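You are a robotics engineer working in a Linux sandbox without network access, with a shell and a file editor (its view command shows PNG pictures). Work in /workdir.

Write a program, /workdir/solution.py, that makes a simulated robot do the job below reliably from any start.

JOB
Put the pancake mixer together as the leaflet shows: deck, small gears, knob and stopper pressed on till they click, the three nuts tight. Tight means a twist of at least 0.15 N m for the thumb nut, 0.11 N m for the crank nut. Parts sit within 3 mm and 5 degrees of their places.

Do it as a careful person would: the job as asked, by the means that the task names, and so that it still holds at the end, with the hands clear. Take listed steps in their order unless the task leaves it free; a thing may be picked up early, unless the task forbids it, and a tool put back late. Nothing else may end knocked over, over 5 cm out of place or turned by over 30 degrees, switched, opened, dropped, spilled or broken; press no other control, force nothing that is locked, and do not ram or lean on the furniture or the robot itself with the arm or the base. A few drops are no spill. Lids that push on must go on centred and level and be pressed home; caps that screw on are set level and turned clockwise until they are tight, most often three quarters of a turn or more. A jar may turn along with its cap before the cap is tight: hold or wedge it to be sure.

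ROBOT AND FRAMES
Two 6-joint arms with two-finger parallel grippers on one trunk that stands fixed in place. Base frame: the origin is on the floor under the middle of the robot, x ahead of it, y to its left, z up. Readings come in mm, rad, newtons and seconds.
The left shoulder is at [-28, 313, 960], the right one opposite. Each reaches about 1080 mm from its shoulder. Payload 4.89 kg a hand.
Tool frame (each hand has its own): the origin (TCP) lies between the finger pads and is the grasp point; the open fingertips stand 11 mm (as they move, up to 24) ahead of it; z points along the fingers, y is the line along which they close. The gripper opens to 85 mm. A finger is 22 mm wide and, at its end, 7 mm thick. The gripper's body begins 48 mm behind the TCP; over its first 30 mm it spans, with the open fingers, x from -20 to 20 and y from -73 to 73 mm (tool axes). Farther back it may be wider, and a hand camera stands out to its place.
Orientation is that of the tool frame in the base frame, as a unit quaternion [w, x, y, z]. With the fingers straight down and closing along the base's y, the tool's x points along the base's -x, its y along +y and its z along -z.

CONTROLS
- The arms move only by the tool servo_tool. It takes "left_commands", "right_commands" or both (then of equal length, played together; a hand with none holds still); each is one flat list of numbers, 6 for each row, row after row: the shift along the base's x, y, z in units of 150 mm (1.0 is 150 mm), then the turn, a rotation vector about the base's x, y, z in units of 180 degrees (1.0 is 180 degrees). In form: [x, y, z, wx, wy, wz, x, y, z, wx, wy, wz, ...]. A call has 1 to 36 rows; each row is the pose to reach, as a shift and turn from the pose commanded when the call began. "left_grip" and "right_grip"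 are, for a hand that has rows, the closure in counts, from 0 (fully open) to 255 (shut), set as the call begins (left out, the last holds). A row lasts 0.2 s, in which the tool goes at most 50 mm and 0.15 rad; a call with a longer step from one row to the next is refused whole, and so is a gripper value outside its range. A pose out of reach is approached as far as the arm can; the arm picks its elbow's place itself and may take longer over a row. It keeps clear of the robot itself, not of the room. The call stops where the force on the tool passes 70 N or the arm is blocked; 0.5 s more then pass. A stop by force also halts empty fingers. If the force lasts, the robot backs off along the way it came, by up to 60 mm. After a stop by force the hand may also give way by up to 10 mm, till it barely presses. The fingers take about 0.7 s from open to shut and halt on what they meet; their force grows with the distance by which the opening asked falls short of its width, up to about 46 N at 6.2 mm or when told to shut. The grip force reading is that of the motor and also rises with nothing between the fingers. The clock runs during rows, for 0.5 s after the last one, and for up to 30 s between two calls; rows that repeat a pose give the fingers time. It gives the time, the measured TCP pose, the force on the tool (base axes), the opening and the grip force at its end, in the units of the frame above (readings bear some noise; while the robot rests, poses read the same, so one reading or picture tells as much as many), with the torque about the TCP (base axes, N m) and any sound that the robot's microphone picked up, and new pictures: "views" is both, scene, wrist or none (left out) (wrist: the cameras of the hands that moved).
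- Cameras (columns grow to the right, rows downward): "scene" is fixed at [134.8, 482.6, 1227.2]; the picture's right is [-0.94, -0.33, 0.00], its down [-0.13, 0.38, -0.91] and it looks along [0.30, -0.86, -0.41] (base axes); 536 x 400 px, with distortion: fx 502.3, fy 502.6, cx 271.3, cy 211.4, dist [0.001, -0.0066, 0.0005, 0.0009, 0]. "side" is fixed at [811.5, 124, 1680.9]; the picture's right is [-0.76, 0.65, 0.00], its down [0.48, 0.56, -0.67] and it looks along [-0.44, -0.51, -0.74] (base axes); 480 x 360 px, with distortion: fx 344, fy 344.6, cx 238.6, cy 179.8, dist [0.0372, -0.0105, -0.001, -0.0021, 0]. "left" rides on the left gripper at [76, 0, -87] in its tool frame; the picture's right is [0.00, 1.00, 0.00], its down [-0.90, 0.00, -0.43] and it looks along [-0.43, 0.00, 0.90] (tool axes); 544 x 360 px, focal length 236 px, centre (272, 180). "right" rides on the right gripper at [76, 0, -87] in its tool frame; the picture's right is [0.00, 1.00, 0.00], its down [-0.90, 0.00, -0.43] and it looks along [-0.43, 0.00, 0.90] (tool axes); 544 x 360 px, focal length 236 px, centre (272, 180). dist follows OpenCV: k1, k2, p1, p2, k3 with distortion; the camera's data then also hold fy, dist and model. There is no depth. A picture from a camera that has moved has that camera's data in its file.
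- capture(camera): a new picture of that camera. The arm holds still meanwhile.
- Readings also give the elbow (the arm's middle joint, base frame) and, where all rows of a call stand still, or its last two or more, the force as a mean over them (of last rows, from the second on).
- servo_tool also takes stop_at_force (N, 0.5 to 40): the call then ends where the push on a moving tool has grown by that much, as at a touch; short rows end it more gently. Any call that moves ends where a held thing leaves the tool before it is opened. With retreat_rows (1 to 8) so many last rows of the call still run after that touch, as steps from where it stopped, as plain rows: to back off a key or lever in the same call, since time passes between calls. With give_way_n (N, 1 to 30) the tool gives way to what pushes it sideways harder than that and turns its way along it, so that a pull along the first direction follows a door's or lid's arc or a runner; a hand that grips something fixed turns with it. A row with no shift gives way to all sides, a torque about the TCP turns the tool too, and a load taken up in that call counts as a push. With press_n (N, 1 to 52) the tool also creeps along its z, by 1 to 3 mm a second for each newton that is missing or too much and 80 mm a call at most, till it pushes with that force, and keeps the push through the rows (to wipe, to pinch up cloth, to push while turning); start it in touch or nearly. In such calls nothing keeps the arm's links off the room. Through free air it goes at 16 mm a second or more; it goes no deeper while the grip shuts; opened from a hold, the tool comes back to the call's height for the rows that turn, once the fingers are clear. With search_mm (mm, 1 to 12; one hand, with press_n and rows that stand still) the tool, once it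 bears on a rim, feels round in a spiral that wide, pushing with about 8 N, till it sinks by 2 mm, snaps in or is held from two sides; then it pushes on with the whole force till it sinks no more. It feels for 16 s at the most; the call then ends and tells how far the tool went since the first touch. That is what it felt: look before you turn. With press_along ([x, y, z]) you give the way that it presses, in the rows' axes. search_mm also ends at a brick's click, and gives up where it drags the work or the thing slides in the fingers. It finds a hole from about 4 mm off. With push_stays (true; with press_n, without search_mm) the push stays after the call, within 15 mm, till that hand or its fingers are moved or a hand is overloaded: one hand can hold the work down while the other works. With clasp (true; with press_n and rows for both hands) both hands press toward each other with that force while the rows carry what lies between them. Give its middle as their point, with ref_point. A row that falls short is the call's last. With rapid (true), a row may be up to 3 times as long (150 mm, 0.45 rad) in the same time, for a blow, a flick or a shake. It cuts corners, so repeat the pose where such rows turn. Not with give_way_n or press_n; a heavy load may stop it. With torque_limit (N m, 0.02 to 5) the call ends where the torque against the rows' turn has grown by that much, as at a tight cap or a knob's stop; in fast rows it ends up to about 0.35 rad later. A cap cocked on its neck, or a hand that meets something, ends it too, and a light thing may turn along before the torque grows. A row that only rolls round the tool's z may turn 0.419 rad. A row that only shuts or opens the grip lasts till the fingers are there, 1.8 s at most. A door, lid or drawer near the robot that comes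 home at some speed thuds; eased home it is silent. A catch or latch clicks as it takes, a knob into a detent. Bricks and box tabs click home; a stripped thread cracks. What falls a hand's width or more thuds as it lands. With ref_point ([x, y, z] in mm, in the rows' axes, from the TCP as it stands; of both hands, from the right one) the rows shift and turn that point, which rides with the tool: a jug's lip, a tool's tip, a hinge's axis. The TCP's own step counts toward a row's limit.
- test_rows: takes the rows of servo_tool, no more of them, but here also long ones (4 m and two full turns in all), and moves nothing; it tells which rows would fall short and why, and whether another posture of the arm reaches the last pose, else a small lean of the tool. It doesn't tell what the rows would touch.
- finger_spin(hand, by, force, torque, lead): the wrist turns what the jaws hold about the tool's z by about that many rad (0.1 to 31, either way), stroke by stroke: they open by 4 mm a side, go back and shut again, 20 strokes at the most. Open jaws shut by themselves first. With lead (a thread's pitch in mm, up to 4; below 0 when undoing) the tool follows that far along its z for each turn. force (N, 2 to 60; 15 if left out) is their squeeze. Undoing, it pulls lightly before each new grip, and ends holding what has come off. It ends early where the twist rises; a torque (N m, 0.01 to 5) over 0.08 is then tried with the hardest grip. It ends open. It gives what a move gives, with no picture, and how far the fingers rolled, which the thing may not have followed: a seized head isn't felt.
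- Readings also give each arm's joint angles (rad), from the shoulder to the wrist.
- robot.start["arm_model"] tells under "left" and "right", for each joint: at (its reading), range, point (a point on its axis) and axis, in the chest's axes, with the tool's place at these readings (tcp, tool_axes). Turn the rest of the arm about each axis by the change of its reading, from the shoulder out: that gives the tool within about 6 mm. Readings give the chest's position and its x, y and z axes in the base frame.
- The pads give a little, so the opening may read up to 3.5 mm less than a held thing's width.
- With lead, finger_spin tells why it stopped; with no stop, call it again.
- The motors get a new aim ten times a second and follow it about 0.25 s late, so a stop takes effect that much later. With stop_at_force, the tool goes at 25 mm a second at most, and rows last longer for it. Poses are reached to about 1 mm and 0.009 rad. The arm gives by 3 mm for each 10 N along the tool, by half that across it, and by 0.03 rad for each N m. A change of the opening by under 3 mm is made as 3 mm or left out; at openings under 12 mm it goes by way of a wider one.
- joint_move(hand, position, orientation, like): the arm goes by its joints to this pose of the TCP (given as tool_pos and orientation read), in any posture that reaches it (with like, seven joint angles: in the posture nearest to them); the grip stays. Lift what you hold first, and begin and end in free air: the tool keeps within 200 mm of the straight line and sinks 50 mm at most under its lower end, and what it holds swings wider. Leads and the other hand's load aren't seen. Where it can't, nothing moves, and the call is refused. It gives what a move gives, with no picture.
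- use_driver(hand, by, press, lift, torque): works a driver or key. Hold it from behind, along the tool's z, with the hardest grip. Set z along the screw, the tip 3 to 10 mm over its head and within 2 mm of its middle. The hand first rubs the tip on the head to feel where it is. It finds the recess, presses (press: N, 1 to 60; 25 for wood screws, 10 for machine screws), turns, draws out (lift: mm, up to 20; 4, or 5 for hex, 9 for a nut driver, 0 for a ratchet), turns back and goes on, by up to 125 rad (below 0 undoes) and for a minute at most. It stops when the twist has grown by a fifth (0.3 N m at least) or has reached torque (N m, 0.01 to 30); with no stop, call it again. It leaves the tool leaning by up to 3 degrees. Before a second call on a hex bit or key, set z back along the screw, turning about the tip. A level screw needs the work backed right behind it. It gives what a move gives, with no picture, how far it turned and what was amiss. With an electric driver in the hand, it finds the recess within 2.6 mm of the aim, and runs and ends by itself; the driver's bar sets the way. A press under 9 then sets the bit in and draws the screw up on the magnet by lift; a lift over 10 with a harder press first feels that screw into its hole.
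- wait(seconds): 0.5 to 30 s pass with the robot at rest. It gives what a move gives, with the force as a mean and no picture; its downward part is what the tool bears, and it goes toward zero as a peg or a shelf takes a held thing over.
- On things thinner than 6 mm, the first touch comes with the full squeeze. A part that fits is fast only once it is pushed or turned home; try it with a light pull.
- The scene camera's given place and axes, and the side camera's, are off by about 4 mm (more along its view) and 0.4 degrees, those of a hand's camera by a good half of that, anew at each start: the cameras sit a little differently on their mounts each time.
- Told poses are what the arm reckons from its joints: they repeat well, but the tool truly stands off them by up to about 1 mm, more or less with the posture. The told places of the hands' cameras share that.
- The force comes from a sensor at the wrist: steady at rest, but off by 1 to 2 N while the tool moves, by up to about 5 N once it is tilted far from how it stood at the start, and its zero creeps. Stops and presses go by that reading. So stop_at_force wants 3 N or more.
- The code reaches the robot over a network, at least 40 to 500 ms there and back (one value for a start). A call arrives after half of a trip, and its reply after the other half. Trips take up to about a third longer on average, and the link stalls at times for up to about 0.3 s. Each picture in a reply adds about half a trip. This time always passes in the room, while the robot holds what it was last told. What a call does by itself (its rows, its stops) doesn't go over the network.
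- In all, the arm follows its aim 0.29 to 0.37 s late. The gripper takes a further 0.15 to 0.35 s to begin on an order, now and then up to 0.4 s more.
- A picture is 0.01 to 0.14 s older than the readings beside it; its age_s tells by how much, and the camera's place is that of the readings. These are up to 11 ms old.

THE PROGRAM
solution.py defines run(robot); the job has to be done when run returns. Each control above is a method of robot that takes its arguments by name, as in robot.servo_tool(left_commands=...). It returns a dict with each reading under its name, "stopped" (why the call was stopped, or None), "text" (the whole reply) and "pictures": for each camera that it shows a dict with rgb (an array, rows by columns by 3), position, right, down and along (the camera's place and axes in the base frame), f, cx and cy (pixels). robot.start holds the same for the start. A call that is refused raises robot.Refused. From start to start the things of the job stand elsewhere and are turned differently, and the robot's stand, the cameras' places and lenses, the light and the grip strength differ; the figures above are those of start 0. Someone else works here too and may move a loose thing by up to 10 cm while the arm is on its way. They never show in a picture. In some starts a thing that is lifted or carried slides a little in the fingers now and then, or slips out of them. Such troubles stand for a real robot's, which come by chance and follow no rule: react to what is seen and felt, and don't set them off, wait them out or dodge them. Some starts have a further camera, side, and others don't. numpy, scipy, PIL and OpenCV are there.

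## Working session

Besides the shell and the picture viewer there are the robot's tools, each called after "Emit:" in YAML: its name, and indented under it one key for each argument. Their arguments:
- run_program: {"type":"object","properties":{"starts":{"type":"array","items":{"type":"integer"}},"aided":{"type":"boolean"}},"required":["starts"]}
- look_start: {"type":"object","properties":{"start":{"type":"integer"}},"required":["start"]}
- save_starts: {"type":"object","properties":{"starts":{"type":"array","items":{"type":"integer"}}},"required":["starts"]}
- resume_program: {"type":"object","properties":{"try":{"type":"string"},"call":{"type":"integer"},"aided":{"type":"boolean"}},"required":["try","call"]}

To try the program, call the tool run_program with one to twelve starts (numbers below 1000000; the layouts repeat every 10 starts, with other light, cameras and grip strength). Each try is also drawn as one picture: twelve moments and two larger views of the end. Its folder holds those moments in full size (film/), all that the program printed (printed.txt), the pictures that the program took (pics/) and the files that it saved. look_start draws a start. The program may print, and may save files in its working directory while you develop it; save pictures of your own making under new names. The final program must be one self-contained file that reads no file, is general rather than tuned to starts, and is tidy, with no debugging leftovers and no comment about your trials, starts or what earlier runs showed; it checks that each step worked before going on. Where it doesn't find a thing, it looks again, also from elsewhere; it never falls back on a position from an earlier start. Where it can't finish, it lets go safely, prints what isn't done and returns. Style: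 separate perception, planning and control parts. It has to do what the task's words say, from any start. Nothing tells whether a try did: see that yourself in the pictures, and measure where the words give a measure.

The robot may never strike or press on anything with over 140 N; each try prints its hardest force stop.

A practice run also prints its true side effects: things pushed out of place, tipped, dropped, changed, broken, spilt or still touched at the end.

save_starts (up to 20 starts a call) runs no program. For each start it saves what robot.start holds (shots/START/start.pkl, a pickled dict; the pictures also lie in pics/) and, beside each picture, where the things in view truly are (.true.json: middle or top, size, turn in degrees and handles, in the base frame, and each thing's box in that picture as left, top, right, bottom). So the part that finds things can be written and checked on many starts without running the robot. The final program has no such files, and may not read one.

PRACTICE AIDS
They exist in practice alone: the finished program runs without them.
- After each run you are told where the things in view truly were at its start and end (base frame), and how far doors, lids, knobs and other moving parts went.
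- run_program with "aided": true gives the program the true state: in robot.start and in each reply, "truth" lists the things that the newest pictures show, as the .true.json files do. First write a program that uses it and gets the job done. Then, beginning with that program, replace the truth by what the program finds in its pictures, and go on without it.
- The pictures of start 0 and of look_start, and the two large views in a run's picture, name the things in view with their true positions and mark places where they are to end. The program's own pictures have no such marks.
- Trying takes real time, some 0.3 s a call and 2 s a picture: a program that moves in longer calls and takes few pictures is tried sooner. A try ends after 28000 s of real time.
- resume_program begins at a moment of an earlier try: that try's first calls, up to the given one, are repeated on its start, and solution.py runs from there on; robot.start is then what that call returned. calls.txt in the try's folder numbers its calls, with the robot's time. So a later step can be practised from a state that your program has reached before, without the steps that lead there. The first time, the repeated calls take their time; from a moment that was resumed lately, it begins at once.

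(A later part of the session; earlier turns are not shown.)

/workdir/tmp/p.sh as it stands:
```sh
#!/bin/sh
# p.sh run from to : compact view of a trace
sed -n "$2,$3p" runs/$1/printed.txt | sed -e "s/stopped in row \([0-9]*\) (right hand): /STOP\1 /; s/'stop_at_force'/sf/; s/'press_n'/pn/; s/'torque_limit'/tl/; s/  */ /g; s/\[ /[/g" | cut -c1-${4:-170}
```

Emit:
run_program:
  starts: [51,52,54,55,56,59]
  aided: true

```text
start 51: the program ran to its end; ended at 1650 s after 722 calls; force stops 0; side effects: none; picture: runs/020_start51/film.png
truly, at the start (base frame, mm): mixer bowl middle [467.0, -539.0, 792.0], turned 174.0 degrees; wire beater middle [336.0, -728.0, 802.0], turned -97.0 degrees; wire beater middle [529.0, -795.0, 802.0], turned -90.0 degrees; large gear wheel middle [322.0, -330.0, 774.0], turned -145.0 degrees; gear cover middle [356.0, -875.0, 767.0], turned -77.0 degrees; crank arm middle [508.0, -943.0, 763.0], turned -64.0 degrees; gear deck middle [510.0, -129.0, 785.0], turned 61.0 degrees; small gear middle [424.0, -298.0, 755.0], turned 149.0 degrees; small gear middle [356.0, -177.0, 755.0], turned -99.0 degrees; thumb nut middle [556.0, -704.0, 757.0], turned -6.0 degrees; thumb nut middle [382.0, -686.0, 757.0], turned 97.0 degrees; crank nut middle [573.0, -859.0, 753.0], turned 160.0 degrees; crank knob middle [588.0, -906.0, 752.0], turned -84.0 degrees; filler stopper middle [497.0, -279.0, 760.0], turned -133.0 degrees; plastic board middle [446.0, -232.0, 744.0], turned -99.0 degrees; leaflet middle [740.0, -531.0, 873.0], turned -89.0 degrees
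truly, at the end (base frame, mm): mixer bowl middle [468.0, -539.0, 792.0], turned 173.0 degrees; wire beater middle [494.0, -508.0, 815.0], turned -18.0 degrees; wire beater middle [440.0, -571.0, 815.0], turned -146.0 degrees; large gear wheel middle [468.0, -540.0, 875.0], turned -127.0 degrees; gear cover middle [468.0, -539.0, 868.0], turned 49.0 degrees; crank arm middle [448.0, -523.0, 902.0], turned 139.0 degrees; gear deck middle [468.0, -539.0, 874.0], turned 49.0 degrees; small gear middle [494.0, -508.0, 864.0], turned 50.0 degrees; small gear middle [440.0, -571.0, 864.0], turned 125.0 degrees; thumb nut middle [513.0, -486.0, 883.0], turned -79.0 degrees; thumb nut middle [422.0, -593.0, 883.0], turned 99.0 degrees; crank nut middle [468.0, -539.0, 909.0], turned 140.0 degrees; crank knob middle [425.0, -504.0, 914.0], turned -74.0 degrees; filler stopper middle [513.0, -578.0, 855.0], turned -173.0 degrees; leaflet middle [740.0, -531.0, 873.0], turned -89.0 degrees; plastic board middle [446.0, -232.0, 744.0], turned -99.0 degrees
oal [ 535.9 -891.3  762.3] tilt 79
[1470 #649]     take {} [ 593.4 -906.2  768.8] roll -0.83 F [-0.2  0.2  0. ] tq -0.010 op 26.0  
[1485 #656]     put_down {'stop_at_force': 5.0} [ 528.8 -910.1  778. ] roll 0.88 F [ 0.  -0.2  0.7] tq 0.000 op 26.0 stopped in row 11 (right hand): the fo 
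[1505 #664]   assembly True 3 moved [-0.1, 0.2] -0.0 q 0.59  true -0.1 +0.6 -0.0 tilt 0 yaw 49
[1505 #664] crank crank arm [ 448.5 -523.3  901.5] tilt 2.2 yaw 139.1 | true -0.5 +0.3 +0.5 tilt 2 yaw 139 in deck 89.5
[1505 #664] ADVANCE knob (resume call 665)
[1523 #670] inspect True knob [ 531.1 -904.8  761.2] tilt 80.0 yaw -15.8 | true -1.1 -0.2 -0.2 tilt 80 yaw 171 merits [111.3]
[1523 #670] take knob band 0 pitch 45 off -4 depth 7.0 open 40.5 goal [ 535.9 -909.2  751.7] tilt 0
[1540 #675]     take {} [ 527.4 -914.1  777.6] roll 0.65 F [-0.1  0.5 -0.1] tq 0.000 op 26.0  
[1548 #679]   SLID 2.0 knob [ 537.3 -910.9  808.4] tilt 0.9 yaw 59.9 | true -2.3 +1.9 +0.6 tilt 1 yaw -94
[1555 #682]     put_down {'stop_at_force': 5.0} [ 525.3 -897.3  777.2] roll -0.15 F [ 0.3 -2.1 -0.7] tq 0.100 op 26.0 stopped in row 10 (right hand): the fo 
[1576 #690]   assembly True 3 moved [-0.1, 0.1] -0.0 q 0.59  true +0.1 +0.5 -0.0 tilt 0 yaw 49
[1576 #690] crank crank arm [ 448.3 -523.2  901.9] tilt 2.0 yaw 139.0 | true -0.3 +0.2 +0.1 tilt 2 yaw 139 in deck 89.4
[1576 #690] ADVANCE knob (resume call 691)
[1594 #696] inspect True knob [ 534.6 -907.8  763.5] tilt 0.0 yaw 0.0 | true -0.6 +0.8 +0.5 tilt 0 yaw -93 merits [125.1]
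[1594 #696] take knob band 0 pitch 0 off 0 depth 9.0 open 40.5 goal [ 426.  -503.7  898.9] tilt 2
[1606 #701]     take {} [ 534.6 -907.8  782.2] roll 0.06 F [-0.8 -0.4  0.7] tq 0.000 op 26.4  
[1623 #710]     lower_into {'stop_at_force': 5.0} [ 425.4 -503.7  933.2] roll 0.13 F [-0.5  0.   0.9] tq -0.010 op 26.4 stopped in row 12 (right hand): the fo 
[1623 #710]       at [ 0.  -0.2  0.8]
[1625 #711]     press {'press_n': 15} [ 425.1 -503.1  931.1] roll 0.13 F [-5.6  2.8 16. ] tq -0.040 op 26.4  heard: snap
[1626 #712]   lowered [-0.1  0.3 -0.9]
[1646 #720]   assembly True 3 moved [0.0, 0.5] -0.2 q 0.60  true -0.1 +0.3 -0.0 tilt 0 yaw 49
[1646 #720] crank crank arm [ 448.3 -522.8  902.1] tilt 2.0 yaw 139.3 | true -0.3 -0.2 -0.1 tilt 2 yaw 139 in deck 89.7
[1646 #720] on seat True knob [ 426.  -503.4  913. ] tilt 1.9 yaw 19.3 | true -1.0 -0.6 +1.0 tilt 2 yaw -74 q 0.70 in deck [ 0.2 54.8 60.7] -30.2
[1646 #720] CHECK knob True
The knob is in place.
The mixer is put together.

start 52: the program ran to its end; ended at 1326 s after 516 calls; force stops 0; side effects: none; picture: runs/020_start52/film.png
truly, at the start (base frame, mm): mixer bowl middle [528.0, -470.0, 792.0], turned -166.0 degrees; wire beater middle [672.0, -833.0, 756.0], turned -89.0 degrees; wire beater middle [551.0, -955.0, 756.0], turned -5.0 degrees; large gear wheel middle [363.0, -284.0, 769.0], turned 55.0 degrees; gear cover middle [402.0, -732.0, 767.0], turned -86.0 degrees; crank arm middle [442.0, -920.0, 758.0], turned 2.0 degrees; gear deck middle [560.0, -136.0, 785.0], turned -93.0 degrees; small gear middle [447.0, -262.0, 755.0], turned -92.0 degrees; small gear middle [382.0, -83.0, 751.0], turned -96.0 degrees; thumb nut middle [605.0, -737.0, 757.0], turned -92.0 degrees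; thumb nut middle [472.0, -736.0, 757.0], turned 62.0 degrees; crank nut middle [545.0, -718.0, 757.0], turned 41.0 degrees; crank knob middle [503.0, -639.0, 764.0], turned -57.0 degrees; filler stopper middle [512.0, -262.0, 760.0], turned -4.0 degrees; plastic board middle [512.0, -155.0, 744.0], turned -96.0 degrees; plastic board middle [483.0, -767.0, 762.0], turned -86.0 degrees
truly, at the end (base frame, mm): mixer bowl middle [528.0, -470.0, 792.0], turned -166.0 degrees; wire beater middle [551.0, -434.0, 815.0], turned -44.0 degrees; wire beater middle [505.0, -505.0, 815.0], turned 88.0 degrees; large gear wheel middle [363.0, -284.0, 769.0], turned 55.0 degrees; gear cover middle [402.0, -732.0, 767.0], turned -86.0 degrees; crank arm middle [442.0, -920.0, 758.0], turned 2.0 degrees; gear deck middle [528.0, -470.0, 874.0], turned -123.0 degrees; small gear middle [505.0, -505.0, 864.0], turned -153.0 degrees; small gear middle [382.0, -83.0, 751.0], turned -96.0 degrees; thumb nut middle [605.0, -737.0, 757.0], turned -92.0 degrees; thumb nut middle [472.0, -736.0, 757.0], turned 62.0 degrees; crank nut middle [545.0, -718.0, 757.0], turned 41.0 degrees; crank knob middle [503.0, -639.0, 764.0], turned -57.0 degrees; filler stopper middle [478.0, -437.0, 855.0], turned -23.0 degrees; leaflet middle [803.0, -498.0, 873.0], turned -96.0 degrees; plastic board middle [512.0, -155.0, 744.0], turned -96.0 degrees
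0
[1116 #430]     take {} [326.5 -78.3 787.5] roll -2.33 F [ 2.5 -0.5  0.4] tq 0.210 op 0.0  
Trying again: the fingers did not get hold of the small gear.
[1136 #438]   assembly True 3 moved [-0.2, 0.1] -0.0 q 0.50  true -0.3 -0.7 +0.0 tilt 0 yaw -123
[1136 #438] ADVANCE small gear (resume call 439)
[1152 #444] inspect True small gear [381.4 -83.7 750.5] tilt 89.7 yaw 82.9 | true +0.6 +0.7 +0.5 tilt 90 yaw -96 merits [93.7]
[1152 #444] take small gear band 1 pitch 30 off -4 depth 3.0 open 37 goal [423.7 -92.1 751.7] tilt 0
[1163 #449]     take {} [326.9 -78.4 787.1] roll -2.33 F [ 3.  -0.4  0.5] tq 0.180 op 0.0  
Trying again: the fingers did not get hold of the small gear.
[1183 #457]   assembly True 3 moved [-0.0, -0.1] 0.1 q 0.52  true -0.3 -0.7 +0.0 tilt 0 yaw -123
[1183 #457] ADVANCE small gear (resume call 458)
[1199 #463] inspect True small gear [381.5 -83.5 750.5] tilt 90.0 yaw 84.1 | true +0.5 +0.5 +0.5 tilt 90 yaw -96 merits [95.1]
[1199 #463] take small gear band 1 pitch 30 off -4 depth 3.0 open 37 goal [423.7 -92.1 751.7] tilt 0
[1210 #468]     take {} [326.2 -77.9 787.5] roll -2.32 F [ 2.5 -0.8  0.7] tq 0.220 op 0.0  
Trying again: the fingers did not get hold of the small gear.
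[1230 #476]   assembly True 3 moved [0.0, 0.1] -0.0 q 0.49  true -0.3 -0.8 +0.0 tilt 0 yaw -123
[1230 #476] ADVANCE small gear (resume call 477)
[1246 #482] inspect True small gear [381.5 -83.5 750.6] tilt 89.8 yaw 83.5 | true +0.5 +0.5 +0.4 tilt 90 yaw -96 merits [95.4]
[1246 #482] take small gear band 1 pitch 30 off -4 depth 3.0 open 37 goal [423.7 -92.1 751.7] tilt 0
[1257 #487]     take {} [326.6 -78.2 787.8] roll -2.33 F [ 2.  -1.   0.3] tq 0.260 op 0.0  
Trying again: the fingers did not get hold of the small gear.
[1277 #495]   assembly True 3 moved [0.0, -0.1] -0.1 q 0.47  true -0.4 -0.7 +0.0 tilt 0 yaw -123
[1277 #495] ADVANCE small gear (resume call 496)
[1293 #501] inspect True small gear [381.4 -83.8 750.6] tilt 89.8 yaw 83.1 | true +0.6 +0.8 +0.4 tilt 90 yaw -96 merits [95.7]
[1293 #501] take small gear band 1 pitch 30 off -4 depth 3.0 open 37 goal [423.7 -92.1 751.7] tilt 0
[1304 #506]     take {} [327.5 -77.4 786.3] roll -2.31 F [ 1.9 -0.6  1.2] tq 0.210 op 0.0  
Trying again: the fingers did not get hold of the small gear.
[1324 #514]   assembly True 3 moved [0.1, -0.0] 0.1 q 0.49  true -0.5 -0.7 +0.0 tilt 0 yaw -123
Giving up: the small gear could not be fitted. Not done: small gear, large gear, cover, thumb nut, thumb nut, crank arm, crank nut, knob

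start 54: the program ran to its end; ended at 1774 s after 818 calls; force stops 0; side effects: none; picture: runs/020_start54/film.png
truly, at the start (base frame, mm): mixer bowl middle [532.0, -438.0, 792.0], turned -102.0 degrees; wire beater middle [680.0, -705.0, 793.0], turned -67.0 degrees; wire beater middle [417.0, -835.0, 802.0], turned 58.0 degrees; large gear wheel middle [517.0, -278.0, 774.0], turned 159.0 degrees; gear cover middle [436.0, -701.0, 767.0], turned -173.0 degrees; crank arm middle [639.0, -767.0, 763.0], turned 167.0 degrees; gear deck middle [667.0, -78.0, 783.0], turned -102.0 degrees; small gear middle [424.0, -7.0, 751.0], turned 59.0 degrees; small gear middle [522.0, -175.0, 755.0], turned -121.0 degrees; thumb nut middle [560.0, -681.0, 757.0], turned 139.0 degrees; thumb nut middle [561.0, -576.0, 751.0], turned -3.0 degrees; crank nut middle [487.0, -863.0, 753.0], turned 77.0 degrees; crank knob middle [688.0, -861.0, 752.0], turned 93.0 degrees; filler stopper middle [630.0, -229.0, 760.0], turned -7.0 degrees; plastic board middle [539.0, -149.0, 744.0], turned -98.0 degrees; plastic board middle [539.0, -720.0, 762.0], turned -90.0 degrees
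truly, at the end (base frame, mm): mixer bowl middle [529.0, -437.0, 792.0], turned -153.0 degrees; wire beater middle [488.0, -441.0, 815.0], turned -60.0 degrees; large gear wheel middle [530.0, -437.0, 875.0], turned 121.0 degrees; gear cover middle [530.0, -438.0, 868.0], turned -174.0 degrees; crank arm middle [533.0, -463.0, 902.0], turned -83.0 degrees; gear deck middle [529.0, -437.0, 874.0], turned -174.0 degrees; small gear middle [571.0, -433.0, 864.0], turned 36.0 degrees; small gear middle [488.0, -441.0, 864.0], turned 82.0 degrees; thumb nut middle [599.0, -430.0, 883.0], turned 107.0 degrees; thumb nut middle [460.0, -444.0, 883.0], turned -56.0 degrees; crank nut middle [529.0, -437.0, 909.0], turned 85.0 degrees; crank knob middle [536.0, -493.0, 914.0], turned 92.0 degrees; filler stopper middle [523.0, -378.0, 855.0], turned -76.0 degrees; plastic board middle [539.0, -720.0, 762.0], turned -90.0 degrees; leaflet middle [851.0, -466.0, 873.0], turned -80.0 degrees
 goal [ 636.3 -807.1  762.3] tilt 80
[1600 #741]     take {} [ 692.7 -859.8  770. ] roll -0.97 F [1.  0.3 0.4] tq 0.010 op 26.0  
[1615 #748]     put_down {'stop_at_force': 5.0} [ 630.5 -825.9  778.8] roll 1.07 F [0.1 0.7 0.4] tq 0.030 op 26.0 stopped in row 10 (right hand): the fo 
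[1632 #756]   assembly True 3 moved [0.2, -0.2] -0.0 q 0.57  true -0.8 -0.7 -0.0 tilt 0 yaw -174
[1632 #756] crank crank arm [ 532.7 -461.5  901.9] tilt 2.1 yaw -83.7 | true +0.3 -0.5 +0.1 tilt 2 yaw -84 in deck 90.6
[1632 #756] ADVANCE knob (resume call 757)
[1649 #762] inspect True knob [ 632.1 -821.3  761.6] tilt 79.8 yaw -17.8 | true -1.1 -1.7 -0.6 tilt 80 yaw -29 merits [108.]
[1649 #762] take knob band 0 pitch 60 off 0 depth 7.0 open 40.5 goal [ 636.6 -825.9  751.7] tilt 0
[1667 #768]     take {} [ 629.2 -830.5  777.9] roll -2.20 F [ 0.7  1.2 -0.7] tq 0.040 op 26.0  
[1684 #776]     put_down {'stop_at_force': 5.0} [ 623.8 -832.4  776.5] roll 1.53 F [-0.1  3.7  0.6] tq -0.410 op 26.0 stopped in row 9 (right hand): the for 
[1701 #784]   assembly True 3 moved [-0.0, -0.1] -0.0 q 0.51  true -0.8 -0.5 -0.0 tilt 0 yaw -174
[1701 #784] crank crank arm [ 532.7 -461.6  902. ] tilt 2.1 yaw -83.8 | true +0.3 -0.4 +0.0 tilt 2 yaw -84 in deck 90.6
[1701 #784] ADVANCE knob (resume call 785)
[1718 #790] inspect True knob [ 636.8 -825.7  763.5] tilt 0.0 yaw -0.1 | true -0.8 -1.3 +0.5 tilt 0 yaw 71 merits [117.4]
[1718 #790] take knob band 0 pitch 0 off 0 depth 9.0 open 40.5 goal [ 536.  -491.1  898.9] tilt 2
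[1731 #795]     take {} [ 637.1 -825.9  782.6] roll -0.03 F [0.7 0.8 0.1] tq 0.000 op 26.5  
[1747 #804]     lower_into {'stop_at_force': 5.0} [ 536.3 -493.3  945.4] roll -0.05 F [ 0.8  0.9 -1.7] tq 0.010 op 26.5 stopped in row 4 (right hand): the for 
[1747 #804]       at [-0.2 -0.8 12.6]
[1748 #805]     press {'press_n': 7} [ 536.6 -493.3  933.1] roll -0.05 F [0.1 0.8 2.2] tq 0.000 op 26.5  
[1751 #807]     press {'press_n': 15} [ 536.8 -492.8  931.4] roll -0.05 F [ 0.7  1.1 13.6] tq 0.020 op 26.5  heard: snap
[1752 #808]   lowered [ 0.3 -0.4 -1.1]
[1770 #816]   assembly True 3 moved [0.0, -0.2] -0.2 q 0.58  true -0.8 -0.3 -0.0 tilt 0 yaw -174
[1770 #816] crank crank arm [ 532.9 -462.3  902.3] tilt 1.9 yaw -83.6 | true +0.1 -0.7 -0.3 tilt 2 yaw -83 in deck 90.8
[1770 #816] on seat True knob [ 536.7 -491.6  913.2] tilt 2.9 yaw 21.4 | true -0.7 -1.4 +0.8 tilt 2 yaw 92 q 0.72 in deck [-1.6 54.7 60.8] -164.3
[1770 #816] CHECK knob True
The knob is in place.
The mixer is put together.

start 55: the program ran to its end; ended at 1759 s after 716 calls; force stops 0; side effects: none; picture: runs/020_start55/film.png
truly, at the start (base frame, mm): mixer bowl middle [609.0, -483.0, 792.0], turned 163.0 degrees; wire beater middle [819.0, -699.0, 756.0], turned 120.0 degrees; wire beater middle [662.0, -756.0, 802.0], turned 154.0 degrees; large gear wheel middle [516.0, -309.0, 769.0], turned 162.0 degrees; gear cover middle [566.0, -755.0, 767.0], turned -83.0 degrees; crank arm middle [620.0, -883.0, 763.0], turned 160.0 degrees; gear deck middle [774.0, -99.0, 783.0], turned 174.0 degrees; small gear middle [552.0, -94.0, 755.0], turned -88.0 degrees; small gear middle [521.0, -171.0, 751.0], turned -37.0 degrees; thumb nut middle [623.0, -676.0, 757.0], turned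 82.0 degrees; thumb nut middle [759.0, -883.0, 757.0], turned 56.0 degrees; crank nut middle [530.0, -913.0, 753.0], turned 27.0 degrees; crank knob middle [718.0, -806.0, 764.0], turned -6.0 degrees; filler stopper middle [522.0, -230.0, 756.0], turned 50.0 degrees; plastic board middle [654.0, -190.0, 744.0], turned -88.0 degrees; plastic board middle [649.0, -786.0, 762.0], turned -83.0 degrees
truly, at the end (base frame, mm): mixer bowl middle [609.0, -482.0, 792.0], turned 165.0 degrees; wire beater middle [631.0, -517.0, 815.0], turned -103.0 degrees; wire beater middle [587.0, -446.0, 815.0], turned 170.0 degrees; large gear wheel middle [609.0, -482.0, 875.0], turned 129.0 degrees; gear cover middle [609.0, -481.0, 868.0], turned -59.0 degrees; crank arm middle [587.0, -495.0, 902.0], turned -148.0 degrees; gear deck middle [609.0, -482.0, 874.0], turned 121.0 degrees; small gear middle [631.0, -517.0, 864.0], turned -134.0 degrees; small gear middle [587.0, -446.0, 864.0], turned -74.0 degrees; thumb nut middle [573.0, -422.0, 883.0], turned 108.0 degrees; thumb nut middle [645.0, -542.0, 883.0], turned 30.0 degrees; crank nut middle [609.0, -482.0, 909.0], turned 42.0 degrees; crank knob middle [562.0, -511.0, 914.0], turned 26.0 degrees; filler stopper middle [660.0, -451.0, 855.0], turned 21.0 degrees; plastic board middle [649.0, -786.0, 762.0], turned -83.0 degrees; leaflet middle [927.0, -445.0, 873.0], turned -97.0 degrees
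594 #648]     stroke {'torque_limit': 0.12} [ 608.8 -482.   928.3] roll 1.10 F [-2.4 -0.1  2.1] tq -0.060 op 24.1 stopped in row 7 (right hand): the tor 
[1602 #652]     regrip {} [ 609.2 -481.9  928.3] roll -2.80 F [ 0.7 -0.1 -0.3] tq 0.000 op 24.4  
[1603 #653]     tighten {'press_n': 10} [ 609.1 -481.9  928.3] roll -2.70 F [-2.9  0.  15.7] tq 0.190 op 24.4  
[1604 #654]     tighten {'press_n': 10} [ 609.1 -481.9  928.3] roll -2.64 F [-1.5 -0.2  9. ] tq 0.270 op 24.4  
[1622 #663]   assembly True 3 moved [-0.6, -0.2] 2.9 q 0.63  true +0.3 -0.3 -0.0 tilt 0 yaw 121
[1622 #663] on seat True crank nut [ 608.6 -481.8  908.2] tilt 0.5 yaw 76.5 | true +0.4 -0.2 +0.8 tilt 0 yaw 42 q 0.63 in deck [-0.   0.2 62.7] -45.0
[1622 #663] CHECK crank nut True
The crank nut is in place.
[1641 #669]   assembly True 3 moved [-0.2, 0.4] 0.1 q 0.62  true +0.5 -0.7 -0.0 tilt 0 yaw 121
[1641 #669] crank crank arm [ 586.  -493.9  901.7] tilt 2.3 yaw -151.7 | true -0.0 -0.1 +0.3 tilt 2 yaw -152 in deck 86.7
[1641 #669] ADVANCE knob (resume call 670)
[1641 #669] swing crank arm 3.3
[1655 #674]     swing {} [ 558.8 -508.9  926.8] roll -0.95 F [ 0.3 -0.5  0.5] tq -0.010 op 9.9  
[1677 #683]   assembly True 3 moved [0.1, -0.0] -0.1 q 0.63  true +0.5 -0.6 -0.0 tilt 0 yaw 121
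[1677 #683] crank crank arm [ 587.  -495.2  901.1] tilt 2.5 yaw -148.3 | true +0.0 +0.2 +0.9 tilt 2 yaw -149 in deck 90.1
[1696 #689] inspect True knob [ 717.4 -806.1  763.5] tilt 0.0 yaw -0.1 | true +0.6 +0.1 +0.5 tilt 0 yaw -6 merits [116.7]
[1696 #689] take knob band 0 pitch 0 off 0 depth 9.0 open 40.5 goal [ 561.8 -510.7  897.8] tilt 2
[1711 #695]     take {} [ 717.3 -805.8  782.4] roll 0.34 F [ 0.  -0.7  0.4] tq -0.010 op 26.4  
[1730 #704]     lower_into {'stop_at_force': 5.0} [ 560.8 -511.7  933. ] roll 0.02 F [ 0.3 -0.9  1.5] tq 0.000 op 26.4 stopped in row 13 (right hand): the fo 
[1730 #704]       at [ 0.1 -0.2  1.4]
[1732 #705]     press {'press_n': 15} [ 561.  -511.7  931.5] roll 0.02 F [-2.5 -0.5 14.2] tq 0.040 op 26.4  heard: snap
[1733 #706]   lowered [ 0.3 -0.1  0.2]
[1755 #714]   assembly True 3 moved [-0.0, 0.2] 0.1 q 0.63  true +0.6 -0.8 -0.0 tilt 0 yaw 121
[1755 #714] crank crank arm [ 586.5 -495.4  901.7] tilt 2.2 yaw -147.4 | true +0.5 +0.4 +0.3 tilt 2 yaw -148 in deck 91.1
[1755 #714] on seat True knob [ 561.8 -511.1  912.2] tilt 2.3 yaw 32.6 | true +0.2 +0.1 +1.8 tilt 2 yaw 26 q 0.75 in deck [-1.1 54.8 59.8] -88.9
[1755 #714] CHECK knob True
The knob is in place.
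The mixer is put together.

start 56: the program ran to its end; ended at 1239 s after 443 calls; force stops 0; side effects: none; picture: runs/020_start56/film.png
truly, at the start (base frame, mm): mixer bowl middle [402.0, -555.0, 792.0], turned -174.0 degrees; wire beater middle [463.0, -951.0, 802.0], turned -75.0 degrees; wire beater middle [629.0, -778.0, 756.0], turned 97.0 degrees; large gear wheel middle [359.0, -350.0, 774.0], turned -89.0 degrees; gear cover middle [358.0, -754.0, 767.0], turned 95.0 degrees; crank arm middle [457.0, -870.0, 763.0], turned -90.0 degrees; gear deck middle [501.0, -250.0, 785.0], turned 171.0 degrees; small gear middle [312.0, -117.0, 751.0], turned -17.0 degrees; small gear middle [453.0, -401.0, 751.0], turned -179.0 degrees; thumb nut middle [518.0, -838.0, 757.0], turned 179.0 degrees; thumb nut middle [574.0, -896.0, 750.0], turned 62.0 degrees; crank nut middle [307.0, -926.0, 753.0], turned 26.0 degrees; crank knob middle [461.0, -790.0, 764.0], turned -145.0 degrees; filler stopper middle [326.0, -265.0, 760.0], turned 135.0 degrees; plastic board middle [441.0, -253.0, 744.0], turned -89.0 degrees; tea chest middle [851.0, -169.0, 769.0], turned -76.0 degrees
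truly, at the end (base frame, mm): mixer bowl middle [403.0, -555.0, 792.0], turned -174.0 degrees; wire beater middle [422.0, -591.0, 815.0], turned -62.0 degrees; wire beater middle [383.0, -518.0, 815.0], turned 15.0 degrees; large gear wheel middle [359.0, -350.0, 774.0], turned -89.0 degrees; gear cover middle [358.0, -754.0, 767.0], turned 95.0 degrees; crank arm middle [457.0, -870.0, 763.0], turned -90.0 degrees; gear deck middle [403.0, -555.0, 874.0], turned 118.0 degrees; small gear middle [312.0, -117.0, 751.0], turned -17.0 degrees; small gear middle [383.0, -518.0, 864.0], turned -136.0 degrees; thumb nut middle [518.0, -838.0, 757.0], turned 179.0 degrees; thumb nut middle [574.0, -896.0, 750.0], turned 62.0 degrees; crank nut middle [307.0, -926.0, 753.0], turned 26.0 degrees; crank knob middle [461.0, -790.0, 764.0], turned -145.0 degrees; filler stopper middle [456.0, -527.0, 855.0], turned 102.0 degrees; leaflet middle [727.0, -531.0, 873.0], turned -94.0 degrees; plastic board middle [439.0, -820.0, 762.0], turned -90.0 degrees
[ 704 #246] ADVANCE small gear (resume call 247)
[ 721 #252] inspect True small gear [ 503.7 -355.8  759.7] tilt 88.1 yaw 17.2 | true -0.7 -0.2 +0.3 tilt 90 yaw 17 merits [84.1]
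[ 721 #252] take small gear band 1 pitch 30 off -4 depth 3.0 open 37 goal [ 507.9 -358.4  751.7] tilt 0
[ 742 #258]     take {} [ 498.3 -337.2  774.4] roll -1.47 F [ 1.1  3.8 -0.9] tq -0.240 op 22.0  
[ 760 #265]     put_down {'stop_at_force': 5.0} [ 495.6 -351.6  775.4] roll 0.43 F [ 1.   3.  -0.8] tq -0.180 op 22.0 stopped in row 9 (right hand): the for 
[ 763 #267] ADVANCE small gear (resume call 268)
[ 782 #273] inspect True small gear [ 507.2 -358.8  754.8] tilt 0.0 yaw 15.7 | true -0.2 -0.2 +0.2 tilt 0 yaw -44 merits [99.2]
[ 782 #273] take small gear band 0 pitch 0 off 0 depth 4.5 open 37 goal [ 384.3 -517.8  858. ] tilt 0
[ 798 #278]     take {} [ 507.9 -358.4  774.7] roll 0.09 F [0.7 1.3 0.1] tq 0.030 op 22.8  
[ 812 #284]   SLID 1.5 small gear [ 383.  -517.3  882.2] tilt 0.4 yaw -42.6 | true +0.0 -0.7 +0.8 tilt 0 yaw -132
[ 817 #286]     lower_into {'stop_at_force': 5.0} [ 383.6 -517.8  890.5] roll 0.72 F [ 0.6  1.4 -0.7] tq 0.020 op 22.8 stopped in row 10 (right hand): the fo 
[ 817 #286]       at [-0.5  0.5  7.6]
[ 819 #287]     press {'press_n': 7} [ 384.2 -517.9  884.1] roll 0.72 F [-1.2  2.2  8.4] tq 0.000 op 22.8  
[ 822 #289]     press {'press_n': 15} [ 384.4 -518.   884. ] roll 0.72 F [-2.   2.4 13.5] tq 0.000 op 22.8  
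[ 824 #290]     press {'press_n': 30} [ 383.9 -517.6  882.5] roll 0.72 F [-5.3  5.5 29.9] tq 0.000 op 22.8  heard: snap
[ 826 #291]   lowered [-0.4  0.4 -0.3]
[ 844 #299]   assembly True 3 moved [0.0, 0.5] -0.1 q 0.49  true -0.9 -0.5 -0.0 tilt 0 yaw 118
[ 844 #299] on seat True small gear [ 383.9 -517.2  863.7] tilt 0.9 yaw -46.6 | true -0.9 -0.8 +0.3 tilt 0 yaw -136 q 0.62 in deck [41.4  0.2 20.1] -164.2
[ 844 #299] CHECK small gear True
The small gear is in place.
[ 844 #299] ADVANCE small gear (resume call 300)
Trying again: no small gear was found.
[ 979 #348]   assembly True 3 moved [-0.1, -0.4] -0.0 q 0.48  true -0.7 -0.1 -0.0 tilt 0 yaw 118
[ 979 #348] ADVANCE small gear (resume call 349)
Trying again: no small gear was found.
[1114 #397]   assembly True 3 moved [0.2, -0.1] 0.0 q 0.44  true -0.9 -0.1 -0.0 tilt 0 yaw 118
[1114 #397] ADVANCE small gear (resume call 398)
Trying again: no small gear was found.
Giving up: the small gear could not be fitted. Not done: small gear, large gear, cover, thumb nut, thumb nut, crank arm, crank nut, knob

start 59: the program ran to its end; ended at 1834 s after 732 calls; force stops 0; side effects: none; picture: runs/020_start59/film.png
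truly, at the start (base frame, mm): mixer bowl middle [726.0, -105.0, 792.0], turned -31.0 degrees; wire beater middle [948.0, -408.0, 802.0], turned -79.0 degrees; wire beater middle [995.0, -173.0, 793.0], turned 85.0 degrees; large gear wheel middle [704.0, 119.0, 769.0], turned 154.0 degrees; gear cover middle [813.0, -320.0, 767.0], turned 108.0 degrees; crank arm middle [1076.0, -327.0, 763.0], turned 124.0 degrees; gear deck middle [484.0, 211.0, 785.0], turned -149.0 degrees; small gear middle [348.0, 84.0, 751.0], turned -114.0 degrees; small gear middle [601.0, 16.0, 755.0], turned -124.0 degrees; thumb nut middle [937.0, -482.0, 757.0], turned -117.0 degrees; thumb nut middle [969.0, -287.0, 757.0], turned -14.0 degrees; crank nut middle [1017.0, -393.0, 757.0], turned -40.0 degrees; crank knob middle [901.0, -441.0, 764.0], turned 19.0 degrees; filler stopper middle [496.0, 16.0, 760.0], turned -166.0 degrees; plastic board middle [523.0, 98.0, 744.0], turned -45.0 degrees; leaflet middle [894.0, 136.0, 873.0], turned -46.0 degrees
truly, at the end (base frame, mm): mixer bowl middle [737.0, -61.0, 792.0], turned -60.0 degrees; wire beater middle [763.0, -93.0, 815.0], turned -83.0 degrees; wire beater middle [710.0, -29.0, 815.0], turned 35.0 degrees; large gear wheel middle [737.0, -61.0, 875.0], turned 115.0 degrees; gear cover middle [737.0, -61.0, 868.0], turned 130.0 degrees; crank arm middle [717.0, -78.0, 902.0], turned -141.0 degrees; gear deck middle [737.0, -61.0, 874.0], turned 130.0 degrees; small gear middle [763.0, -93.0, 864.0], turned 176.0 degrees; small gear middle [710.0, -29.0, 864.0], turned 146.0 degrees; thumb nut middle [781.0, -115.0, 883.0], turned -141.0 degrees; thumb nut middle [692.0, -7.0, 883.0], turned -67.0 degrees; crank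 nut middle [737.0, -61.0, 909.0], turned -13.0 degrees; crank knob middle [694.0, -97.0, 914.0], turned 44.0 degrees; filler stopper middle [783.0, -23.0, 855.0], turned 159.0 degrees; leaflet middle [894.0, 136.0, 873.0], turned -46.0 degrees; plastic board middle [523.0, 98.0, 744.0], turned -45.0 degrees
ll 0.34 F [-0.3  0.   3.8] tq -0.020 op 23.8  
[1666 #665]     stroke {'torque_limit': 0.12} [736.9 -61.2 928.7] roll 1.06 F [0.8 0.4 1.7] tq -0.190 op 23.8 stopped in row 7 (right hand): the tor 
[1673 #669]     regrip {} [736.9 -60.9 928.7] roll -2.80 F [0.2 0.5 0.9] tq -0.060 op 23.0  
[1675 #670]     tighten {'press_n': 10} [736.9 -60.9 928.7] roll -2.69 F [-1.  -0.9 10.8] tq 0.160 op 23.0  
[1676 #671]     tighten {'press_n': 10} [736.9 -61.  928.7] roll -2.63 F [-1.8 -1.1 11. ] tq 0.150 op 23.0  
[1697 #680]   assembly True 3 moved [-0.5, 0.2] 0.0 q 0.68  true +0.3 -0.1 +0.0 tilt 0 yaw 130
[1697 #680] on seat True crank nut [736.6 -60.7 908.3] tilt 0.4 yaw 24.8 | true +0.4 -0.3 +0.7 tilt 0 yaw -13 q 0.56 in deck [ 0.1 -0.1 62.8] -105.0
[1697 #680] CHECK crank nut True
The crank nut is in place.
[1714 #686]   assembly True 3 moved [0.4, -0.2] 0.0 q 0.65  true -0.0 +0.1 +0.0 tilt 0 yaw 130
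[1714 #686] crank crank arm [714.9 -73.7 901.6] tilt 2.2 yaw -151.0 | true +0.1 -0.3 +0.4 tilt 2 yaw -151 in deck 79.2
[1714 #686] ADVANCE knob (resume call 687)
[1714 #686] swing crank arm 10.8
[1730 #691]     swing {} [688.  -87.6 926.3] roll -0.21 F [-0.3 -0.2  1.3] tq -0.010 op 10.1  
[1752 #700]   assembly True 3 moved [0.1, 0.1] 0.1 q 0.63  true -0.2 -0.0 +0.0 tilt 0 yaw 130
[1752 #700] crank crank arm [717.5 -77.6 901.6] tilt 2.2 yaw -140.7 | true -0.5 -0.4 +0.4 tilt 2 yaw -141 in deck 89.4
[1772 #706] inspect True knob [ 901.2 -441.   763.5] tilt 0.0 yaw 0.0 | true -0.2 +0.0 +0.5 tilt 0 yaw 19 merits [121.3]
[1772 #706] take knob band 0 pitch 0 off 0 depth 9.0 open 40.5 goal [694.6 -96.4 898.5] tilt 2
[1785 #711]     take {} [ 901.1 -440.8  782.8] roll 0.07 F [0.2 0.2 1.3] tq -0.040 op 26.3  
[1805 #720]     lower_into {'stop_at_force': 5.0} [693.8 -97.4 933.4] roll 0.10 F [0.  0.  2.9] tq -0.040 op 26.3 stopped in row 13 (right hand): the fo 
[1805 #720]       at [0.2 0.1 0.8]
[1807 #721]     press {'press_n': 15} [693.3 -97.3 931.7] roll 0.11 F [-2.6 -1.4 14.1] tq -0.020 op 26.3  heard: snap
[1808 #722]   lowered [-0.2 -0.1 -0.6]
[1829 #730]   assembly True 3 moved [-0.3, 0.1] -0.2 q 0.65  true +0.1 -0.1 +0.0 tilt 0 yaw 130
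[1829 #730] crank crank arm [717.2 -77.7 901.5] tilt 2.2 yaw -140.6 | true -0.2 -0.3 +0.5 tilt 2 yaw -141 in deck 89.7
[1829 #730] on seat True knob [694.3 -96.2 912.8] tilt 1.8 yaw 24.4 | true -0.3 -0.8 +1.2 tilt 2 yaw 44 q 0.66 in deck [ 0.  54.9 60.5] -105.3
[1829 #730] CHECK knob True
The knob is in place.
The mixer is put together.
```

```bash
cd /workdir
grep -n "ADVANCE small" runs/020_start52/printed.txt | head -4; grep -n "Trying" runs/020_start5[1459]/printed.txt | cut -c1-150; head -3 runs/020_start56/printed.txt | cut -c1-400; sed -n 425,432p runs/020_start52/calls.txt | cut -c1-420; for s in 54 59; do grep -n "assembly" runs/020_start$s/printed.txt | awk '{print}' | python3 -c "
import sys,re
for l in sys.stdin:
    m=re.search(r'moved \[(.*?), (.*?)\] (\S+)',l)
    if abs(float(m[1]))+abs(float(m[2]))>4 or abs(float(m[3]))>4: print(l[:140].rstrip())"; done
```

```text
79:[ 730 #275] ADVANCE small gear (resume call 276)
91:[ 805 #305] ADVANCE small gear (resume call 306)
97:[ 855 #324] ADVANCE small gear (resume call 325)
103:[ 902 #343] ADVANCE small gear (resume call 344)
runs/020_start54/printed.txt:175:Trying again: the thumb nut has slid in the fingers.
[ 120 #50] stock [('deck', 0), ('cover', 0), ('large gear', 0), ('crank arm', 0), ('beater', 0), ('beater', 86), ('knob', 2), ('stopper', 2), ('small gear', 89), ('thumb nut', 22), ('thumb nut', 0), ('crank nut', 25)] mount [-0.4  2.   3.1]
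[ 169 #56]   assembly True 3 moved [0.8, 3.2] 12.0 q 0.33  true -1.6 +0.3 -0.5 tilt 0 yaw -174
[ 169 #56] ADVANCE deck (resume call 57)
425 1104.1 s servo_tool
426 1105.2 s servo_tool
427 1110.9 s servo_tool
428 1111.9 s servo_tool
429 1113.0 s servo_tool
430 1114.2 s servo_tool
431 1115.8 s servo_tool
432 1117.5 s servo_tool
270:[1482 #695]   assembly True 3 moved [-2.4, 0.2] -17.5 q 0.24  true -0.6 -0.4 -0.0 tilt 0 yaw -174
274:[1499 #701]   assembly True 3 moved [-0.3, 0.6] -16.0 q 0.24  true -0.3 -1.0 -0.0 tilt 0 yaw -174
279:[1532 #715]   assembly True 3 moved [0.2, -0.5] -15.8 q 0.55  true -0.5 -0.5 -0.0 tilt 0 yaw -174
2:[ 158 #56]   assembly True 3 moved [-4.3, 1.7] 8.9 q 0.49  true +0.1 +0.1 -0.5 tilt 0 yaw -31
145:[1090 #432]   assembly True 3 moved [-3.0, 1.2] -1.0 q 0.67  true -0.2 -0.1 +0.0 tilt 0 yaw 158
192:[1311 #527]   assembly True 4 moved [-1.5, 2.1] -27.9 q 0.51  true -0.6 -0.7 +0.0 tilt 0 yaw 130
```

```bash
cd /workdir; tmp/p.sh 020_start54 236 282 165; echo; tmp/p.sh 020_start59 168 200 165
```

```text
[1292 #605] take crank nut band 0 pitch 15 off -0 depth 7.0 open 38 goal [491.8 -826.2 751.7] tilt 0
[1306 #610] take {} [487.7 -868.3 773.1] roll 0.50 F [0.2 0.1 2.7] tq 0.080 op 24.0 
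[1317 #617] put_down {sf: 5.0} [490. -822.2 777.2] roll 0.10 F [0.3 1.2 0.2] tq -0.040 op 24.0 STOP9 the for 
[1320 #619] ADVANCE crank nut (resume call 620)
[1335 #625] inspect True crank nut [492.4 -826.5 756.7] tilt 0.0 yaw -0.2 | true -0.4 -0.5 +0.3 tilt 0 yaw 108 merits [117.3]
[1335 #625] take crank nut band 0 pitch 0 off 0 depth 5.5 open 38 goal [532. -436.9 900.5] tilt 0
[1348 #630] take {} [492.2 -826.3 777. ] roll 0.07 F [1.1 0.8 0.2] tq 0.000 op 24.0 
[1362 #638] lower_into {sf: 5.0} [531.1 -436.9 934.7] roll 0.29 F [-1.1 0.4 -0.6] tq -0.030 op 24.0 STOP10 the fo 
[1362 #638] at [-0.6 -0.3 5.9]
[1362 #638] lowered [-0.6 -0.3 5.9]
[1369 #642] regrip {} [531.5 -437.3 935.1] roll -2.80 F [-0.6 -1.3 -0.6] tq -0.020 op 24.0 
[1371 #643] stroke {tl: 0.12} [531.2 -437. 934.6] roll 0.34 F [-1.8 -0.2 1.4] tq 0.020 op 24.0 
[1373 #644] stroke {tl: 0.12} [531.4 -436.7 934.2] roll 2.80 F [-0.1 -2.6 2.6] tq 0.020 op 24.0 
[1381 #648] regrip {} [531.4 -436.9 933.7] roll -2.80 F [-0.9 -1.5 1.6] tq -0.020 op 23.5 
[1384 #649] stroke {tl: 0.12} [531.4 -436.9 933.2] roll 0.34 F [-2.2 -2. 4.1] tq 0.030 op 23.5 
[1386 #650] stroke {tl: 0.12} [531.4 -436.8 932.9] roll 2.80 F [0. 0.8 3.9] tq 0.030 op 23.5 
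[1393 #654] regrip {} [531.4 -437.1 932.5] roll -2.80 F [-0.2 -0.1 2.7] tq -0.020 op 23.2 
[1396 #655] stroke {tl: 0.12} [530.9 -436.6 932.1] roll 0.34 F [-4.3 1.3 4.4] tq -0.010 op 23.2 
[1398 #656] stroke {tl: 0.12} [531.6 -437.1 931.8] roll 2.79 F [2.1 0.2 3.5] tq 0.030 op 23.2 
[1406 #660] regrip {} [530.9 -436.8 931.6] roll -2.79 F [-0.1 0. 3.4] tq 0.030 op 23.5 
[1408 #661] stroke {tl: 0.12} [531.4 -437.1 931.2] roll 0.34 F [-1.3 1.2 6.4] tq 0.020 op 23.5 
[1410 #662] stroke {tl: 0.12} [530.9 -437.1 930.9] roll 2.79 F [-0.6 0.2 6.4] tq 0.010 op 23.5 
[1418 #666] regrip {} [530.7 -436.7 927.8] roll -2.79 F [-0.1 -0.2 -0.5] tq 0.000 op 26.5 
[1421 #667] stroke {tl: 0.12} [530.4 -437.2 927.4] roll 0.35 F [-1.2 -2.5 1.6] tq 0.030 op 26.5 
[1423 #668] stroke {tl: 0.12} [529.4 -436.1 926.9] roll 2.81 F [-3.1 2. 1.4] tq 0.030 op 26.5 
[1431 #672] regrip {} [531. -436.6 930.2] roll -2.80 F [2.5 1.3 0.5] tq 0.000 op 24.0 
[1436 #673] stroke {tl: 0.12} [530. -435.9 930.2] roll 0.33 F [-3.2 4.6 5. ] tq 0.030 op 24.0 
[1440 #674] stroke {tl: 0.12} [531.3 -436. 929.2] roll 2.79 F [2.6 3.3 2. ] tq 0.020 op 24.0 
[1447 #678] regrip {} [530.5 -436.4 929.8] roll -2.80 F [0.1 -0.6 -0.7] tq 0.010 op 24.0 
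[1452 #679] stroke {tl: 0.12} [529.8 -435.2 929.2] roll 0.34 F [-3. 1.5 1.9] tq 0.020 op 24.0 
[1457 #680] stroke {tl: 0.12} [530.1 -435.9 928.8] roll 1.98 F [-1. 0.2 0.4] tq -0.070 op 24.0 STOP13 the to 
[1464 #684] regrip {} [529.7 -436.8 928.6] roll -2.80 F [-0.7 -1.4 -1.1] tq 0.020 op 24.0 
[1464 #685] tighten {pn: 10} [529.6 -436.7 928.5] roll -2.70 F [-2.6 1.5 16.1] tq 0.190 op 24.0 
[1466 #686] tighten {pn: 10} [529.6 -436.7 928.5] roll -2.64 F [-1.8 1.2 11.4] tq 0.200 op 24.0 
[1482 #695] assembly True 3 moved [-2.4, 0.2] -17.5 q 0.24 true -0.6 -0.4 -0.0 tilt 0 yaw -174
[1482 #695] on seat True crank nut [529.7 -436.5 909.3] tilt 1.4 yaw 7.4 | true -0.7 -0.5 -0.3 tilt 0 yaw 85 q 0.55 in deck [-0.3 0. 63.8] 150.0
[1482 #695] CHECK crank nut True
The crank nut is in place.
[1499 #701] assembly True 3 moved [-0.3, 0.6] -16.0 q 0.24 true -0.3 -1.0 -0.0 tilt 0 yaw -174
[1499 #701] crank crank arm [525.2 -461.3 902.1] tilt 1.9 yaw -100.1 | true -0.2 -1.7 -0.1 tilt 2 yaw -100 in deck 58.4
[1499 #701] ADVANCE knob (resume call 702)
[1499 #701] swing crank arm 31.6
[1512 #706] swing {} [519.8 -491.3 926.6] roll 1.28 F [0.7 0.6 -0.3] tq 0.020 op 10.0 
[1532 #715] assembly True 3 moved [0.2, -0.5] -15.8 q 0.55 true -0.5 -0.5 -0.0 tilt 0 yaw -174
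[1532 #715] crank crank arm [539.2 -460.2 901.9] tilt 2.1 yaw -68.9 | true -0.2 -0.8 +0.1 tilt 2 yaw -69 in deck 105.4
[1532 #715] swing crank arm -15.4
[1546 #720] swing {} [550.1 -488.6 927.2] roll 0.78 F [0.5 0.7 -0.5] tq 0.020 op 10.0 

[1202 #479] regrip {} [788.6 -130.2 906.5] roll -2.80 F [0.7 -0.6 1. ] tq -0.070 op 23.0 
[1205 #480] stroke {tl: 0.12} [788.2 -130.2 906. ] roll 0.35 F [0. -0.1 3.8] tq -0.010 op 23.0 
[1208 #481] stroke {tl: 0.12} [788.6 -130. 905.3] roll 2.80 F [0.4 -0.4 4.2] tq -0.020 op 23.0 
[1216 #485] regrip {} [788.4 -130.1 905.1] roll -2.80 F [0.4 -0.4 1.3] tq -0.050 op 23.0 
[1223 #486] stroke {tl: 0.12} [788.3 -129.9 904.6] roll 0.35 F [0.3 -0.2 4.1] tq -0.020 op 23.0 
[1227 #487] stroke {tl: 0.12} [788.7 -130. 904.4] roll 2.80 F [0.1 -0.8 4. ] tq -0.020 op 23.0 
[1235 #491] regrip {} [788.5 -130.2 903.8] roll -2.80 F [0.7 -0.5 1.2] tq -0.020 op 23.8 
[1240 #492] stroke {tl: 0.12} [788.5 -130.2 903.4] roll 0.34 F [0.1 -0.1 3.9] tq -0.010 op 23.8 
[1243 #493] stroke {tl: 0.12} [788. -130.5 903.4] roll 1.41 F [-1. -0.6 1.5] tq -0.210 op 23.8 STOP9 the tor 
[1251 #497] regrip {} [788.3 -130.7 903.9] roll -2.80 F [0.9 -0.1 1.8] tq -0.020 op 24.5 
[1252 #498] tighten {pn: 10} [788.3 -130.7 903.9] roll -2.70 F [-1.1 -1.4 8.5] tq 0.190 op 24.5 
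[1254 #499] tighten {pn: 10} [788.2 -130.7 903.9] roll -2.64 F [-1.3 -0.7 9.4] tq 0.270 op 24.5 
[1255 #500] tighten {pn: 10} [787.9 -130.7 903.9] roll -2.58 F [-2.6 -0.7 10.8] tq 0.050 op 24.5 
[1256 #501] tighten {pn: 10} [787.6 -130.6 903.8] roll -2.46 F [-4.6 -2.4 12.1] tq 0.140 op 24.5 
[1258 #502] tighten {pn: 10} [787.8 -130.6 903.8] roll -2.41 F [-4.6 -2.3 9.4] tq 0.100 op 24.5 
[1259 #503] tighten {pn: 10} [787. -130.3 903.8] roll -2.34 F [-3.9 -0.7 10.7] tq 0.040 op 24.5 
[1260 #504] tighten {pn: 10} [787.2 -130.3 903.6] roll -2.24 F [-5.1 -3. 10.4] tq 0.160 op 24.5 
[1262 #505] tighten {pn: 10} [787. -130.3 903.6] roll -2.18 F [-4.7 -1.3 8.8] tq 0.130 op 24.5 
[1263 #506] tighten {pn: 10} [787. -130.5 903.5] roll -2.12 F [-5.3 -2.4 9.3] tq 0.180 op 24.5 
[1264 #507] tighten {pn: 10} [786.9 -130.7 903.3] roll -2.06 F [-4.5 -2. 8.2] tq 0.180 op 24.5 
[1266 #508] tighten {pn: 10} [786.6 -131.2 903.1] roll -2.00 F [-5.4 -2.3 10. ] tq 0.180 op 24.5 
[1267 #509] tighten {pn: 10} [786.9 -131.3 902.9] roll -1.94 F [-5.5 -2.6 10.2] tq 0.190 op 24.5 
[1268 #510] tighten {pn: 10} [786.5 -131.4 902.8] roll -1.88 F [-5.3 -3. 10.2] tq 0.210 op 24.5 
[1288 #519] assembly False 3 moved [0.0, 0.0] 0.0 q 0.10 true +13.9 +41.4 +0.0 tilt 0 yaw 130
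[1311 #527] assembly True 4 moved [-1.5, 2.1] -27.9 q 0.51 true -0.6 -0.7 +0.0 tilt 0 yaw 130
[1338 #533] assembly True 3 moved [-0.4, 0.2] -0.2 q 0.58 true -0.2 -0.9 +0.0 tilt 0 yaw 130
[1338 #533] on seat True thumb nut [782.1 -114.8 883.4] tilt 1.6 yaw -5.2 | true -0.1 -0.2 -0.4 tilt 0 yaw -141 q 0.64 in deck [-69.9 -0.3 37.9] -135.0
[1338 #533] CHECK thumb nut True
The thumb nut is in place.
[1338 #533] ADVANCE crank arm (resume call 534)
[1357 #540] inspect True crank arm [1076.1 -326.9 762.7] tilt 0.0 yaw 124.5 | true -0.1 -0.1 +0.3 tilt 0 yaw 124 merits [118.]
[1357 #540] take crank arm band 2 pitch 30 off 7 depth 7.0 open 24 goal [833. -320.1 751.7] tilt 0
[1372 #545] take {} [1056.6 -303. 788.4] roll -0.10 F [-0.2 -0.2 2.3] tq -0.050 op 10.1 
```

```bash
cd /workdir; tmp/p.sh 020_start52 79 97 190; cat tmp/a.py
```

```text
[730 #275] ADVANCE small gear (resume call 276)
[746 #281] inspect True small gear [445.8 -262.6 753.7] tilt 0.3 yaw 27.5 | true +1.2 +0.6 +1.3 tilt 0 yaw -92 merits [109.6]
[746 #281] take small gear band 0 pitch 0 off 0 depth 4.5 open 37 goal [505.6 -504.8 858. ] tilt 0
[763 #287] take {} [446.5 -262.8 773. ] roll -1.48 F [0.2 -0.7 0. ] tq 0.030 op 22.8 
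[782 #295] lower_into {sf: 5.0} [505.2 -505.4 883.3] roll -0.98 F [0.1 0.3 0.3] tq 0.020 op 22.8 STOP14 the fo 
[782 #295] at [-0.2 -0.5 -0.2]
[783 #296] press {pn: 15} [505.3 -505.1 882.1] roll -0.97 F [-2.9 0.5 15.4] tq 0.020 op 22.8 heard: snap
[784 #297] lowered [-0.4 -0.1 -1.3]
[805 #305] assembly True 3 moved [0.1, -0.1] 0.0 q 0.44 true -0.3 -0.5 +0.0 tilt 0 yaw -123
[805 #305] on seat True small gear [504.6 -504.8 862.4] tilt 0.6 yaw -2.7 | true +0.4 -0.2 +1.6 tilt 0 yaw -153 q 0.76 in deck [42. -0.2 18.8] 120.0
[805 #305] CHECK small gear True
The small gear is in place.
[805 #305] ADVANCE small gear (resume call 306)
[822 #311] inspect True small gear [381.4 -83.6 750.6] tilt 89.9 yaw 83.6 | true +0.6 +0.6 +0.4 tilt 90 yaw -96 merits [97.3]
[822 #311] take small gear band 1 pitch 30 off -4 depth 3.0 open 37 goal [423.7 -92.1 751.7] tilt 0
[835 #316] take {} [327.9 -78.2 786.9] roll -2.33 F [2.3 -1.2 0.7] tq 0.290 op 0.0 
Trying again: the fingers did not get hold of the small gear.
[855 #324] assembly True 3 moved [0.1, 0.2] 0.1 q 0.46 true -0.4 -0.7 +0.0 tilt 0 yaw -123
[855 #324] ADVANCE small gear (resume call 325)
import pickle,numpy as np,sys,cv2
np.set_printoptions(precision=1,suppress=True,linewidth=200)
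L=pickle.load(open('runs/'+sys.argv[1]+'/log.pkl','rb'))['log'];ims=[]
for l in L:
    if int(sys.argv[2])<=l['n']<=int(sys.argv[3]):
        print(l['n'],l['name'],l['tool'][:3,3],l['opening'],[(u['centre'],u['yaw'],u['tilt']) for u in l['truth'] or [] if u['name']==sys.argv[4]])
        im=cv2.imdecode(l['png'],1)[...,::-1].copy();cv2.putText(im,str(l['n']),(5,20),0,.6,(0,0,255),2);ims.append(im)
ims=ims[:6]
while len(ims)%3: ims.append(ims[0]*0)
cv2.imwrite('tmp/a.png',np.vstack([np.hstack(ims[i:i+3]) for i in range(0,len(ims),3)]))
```

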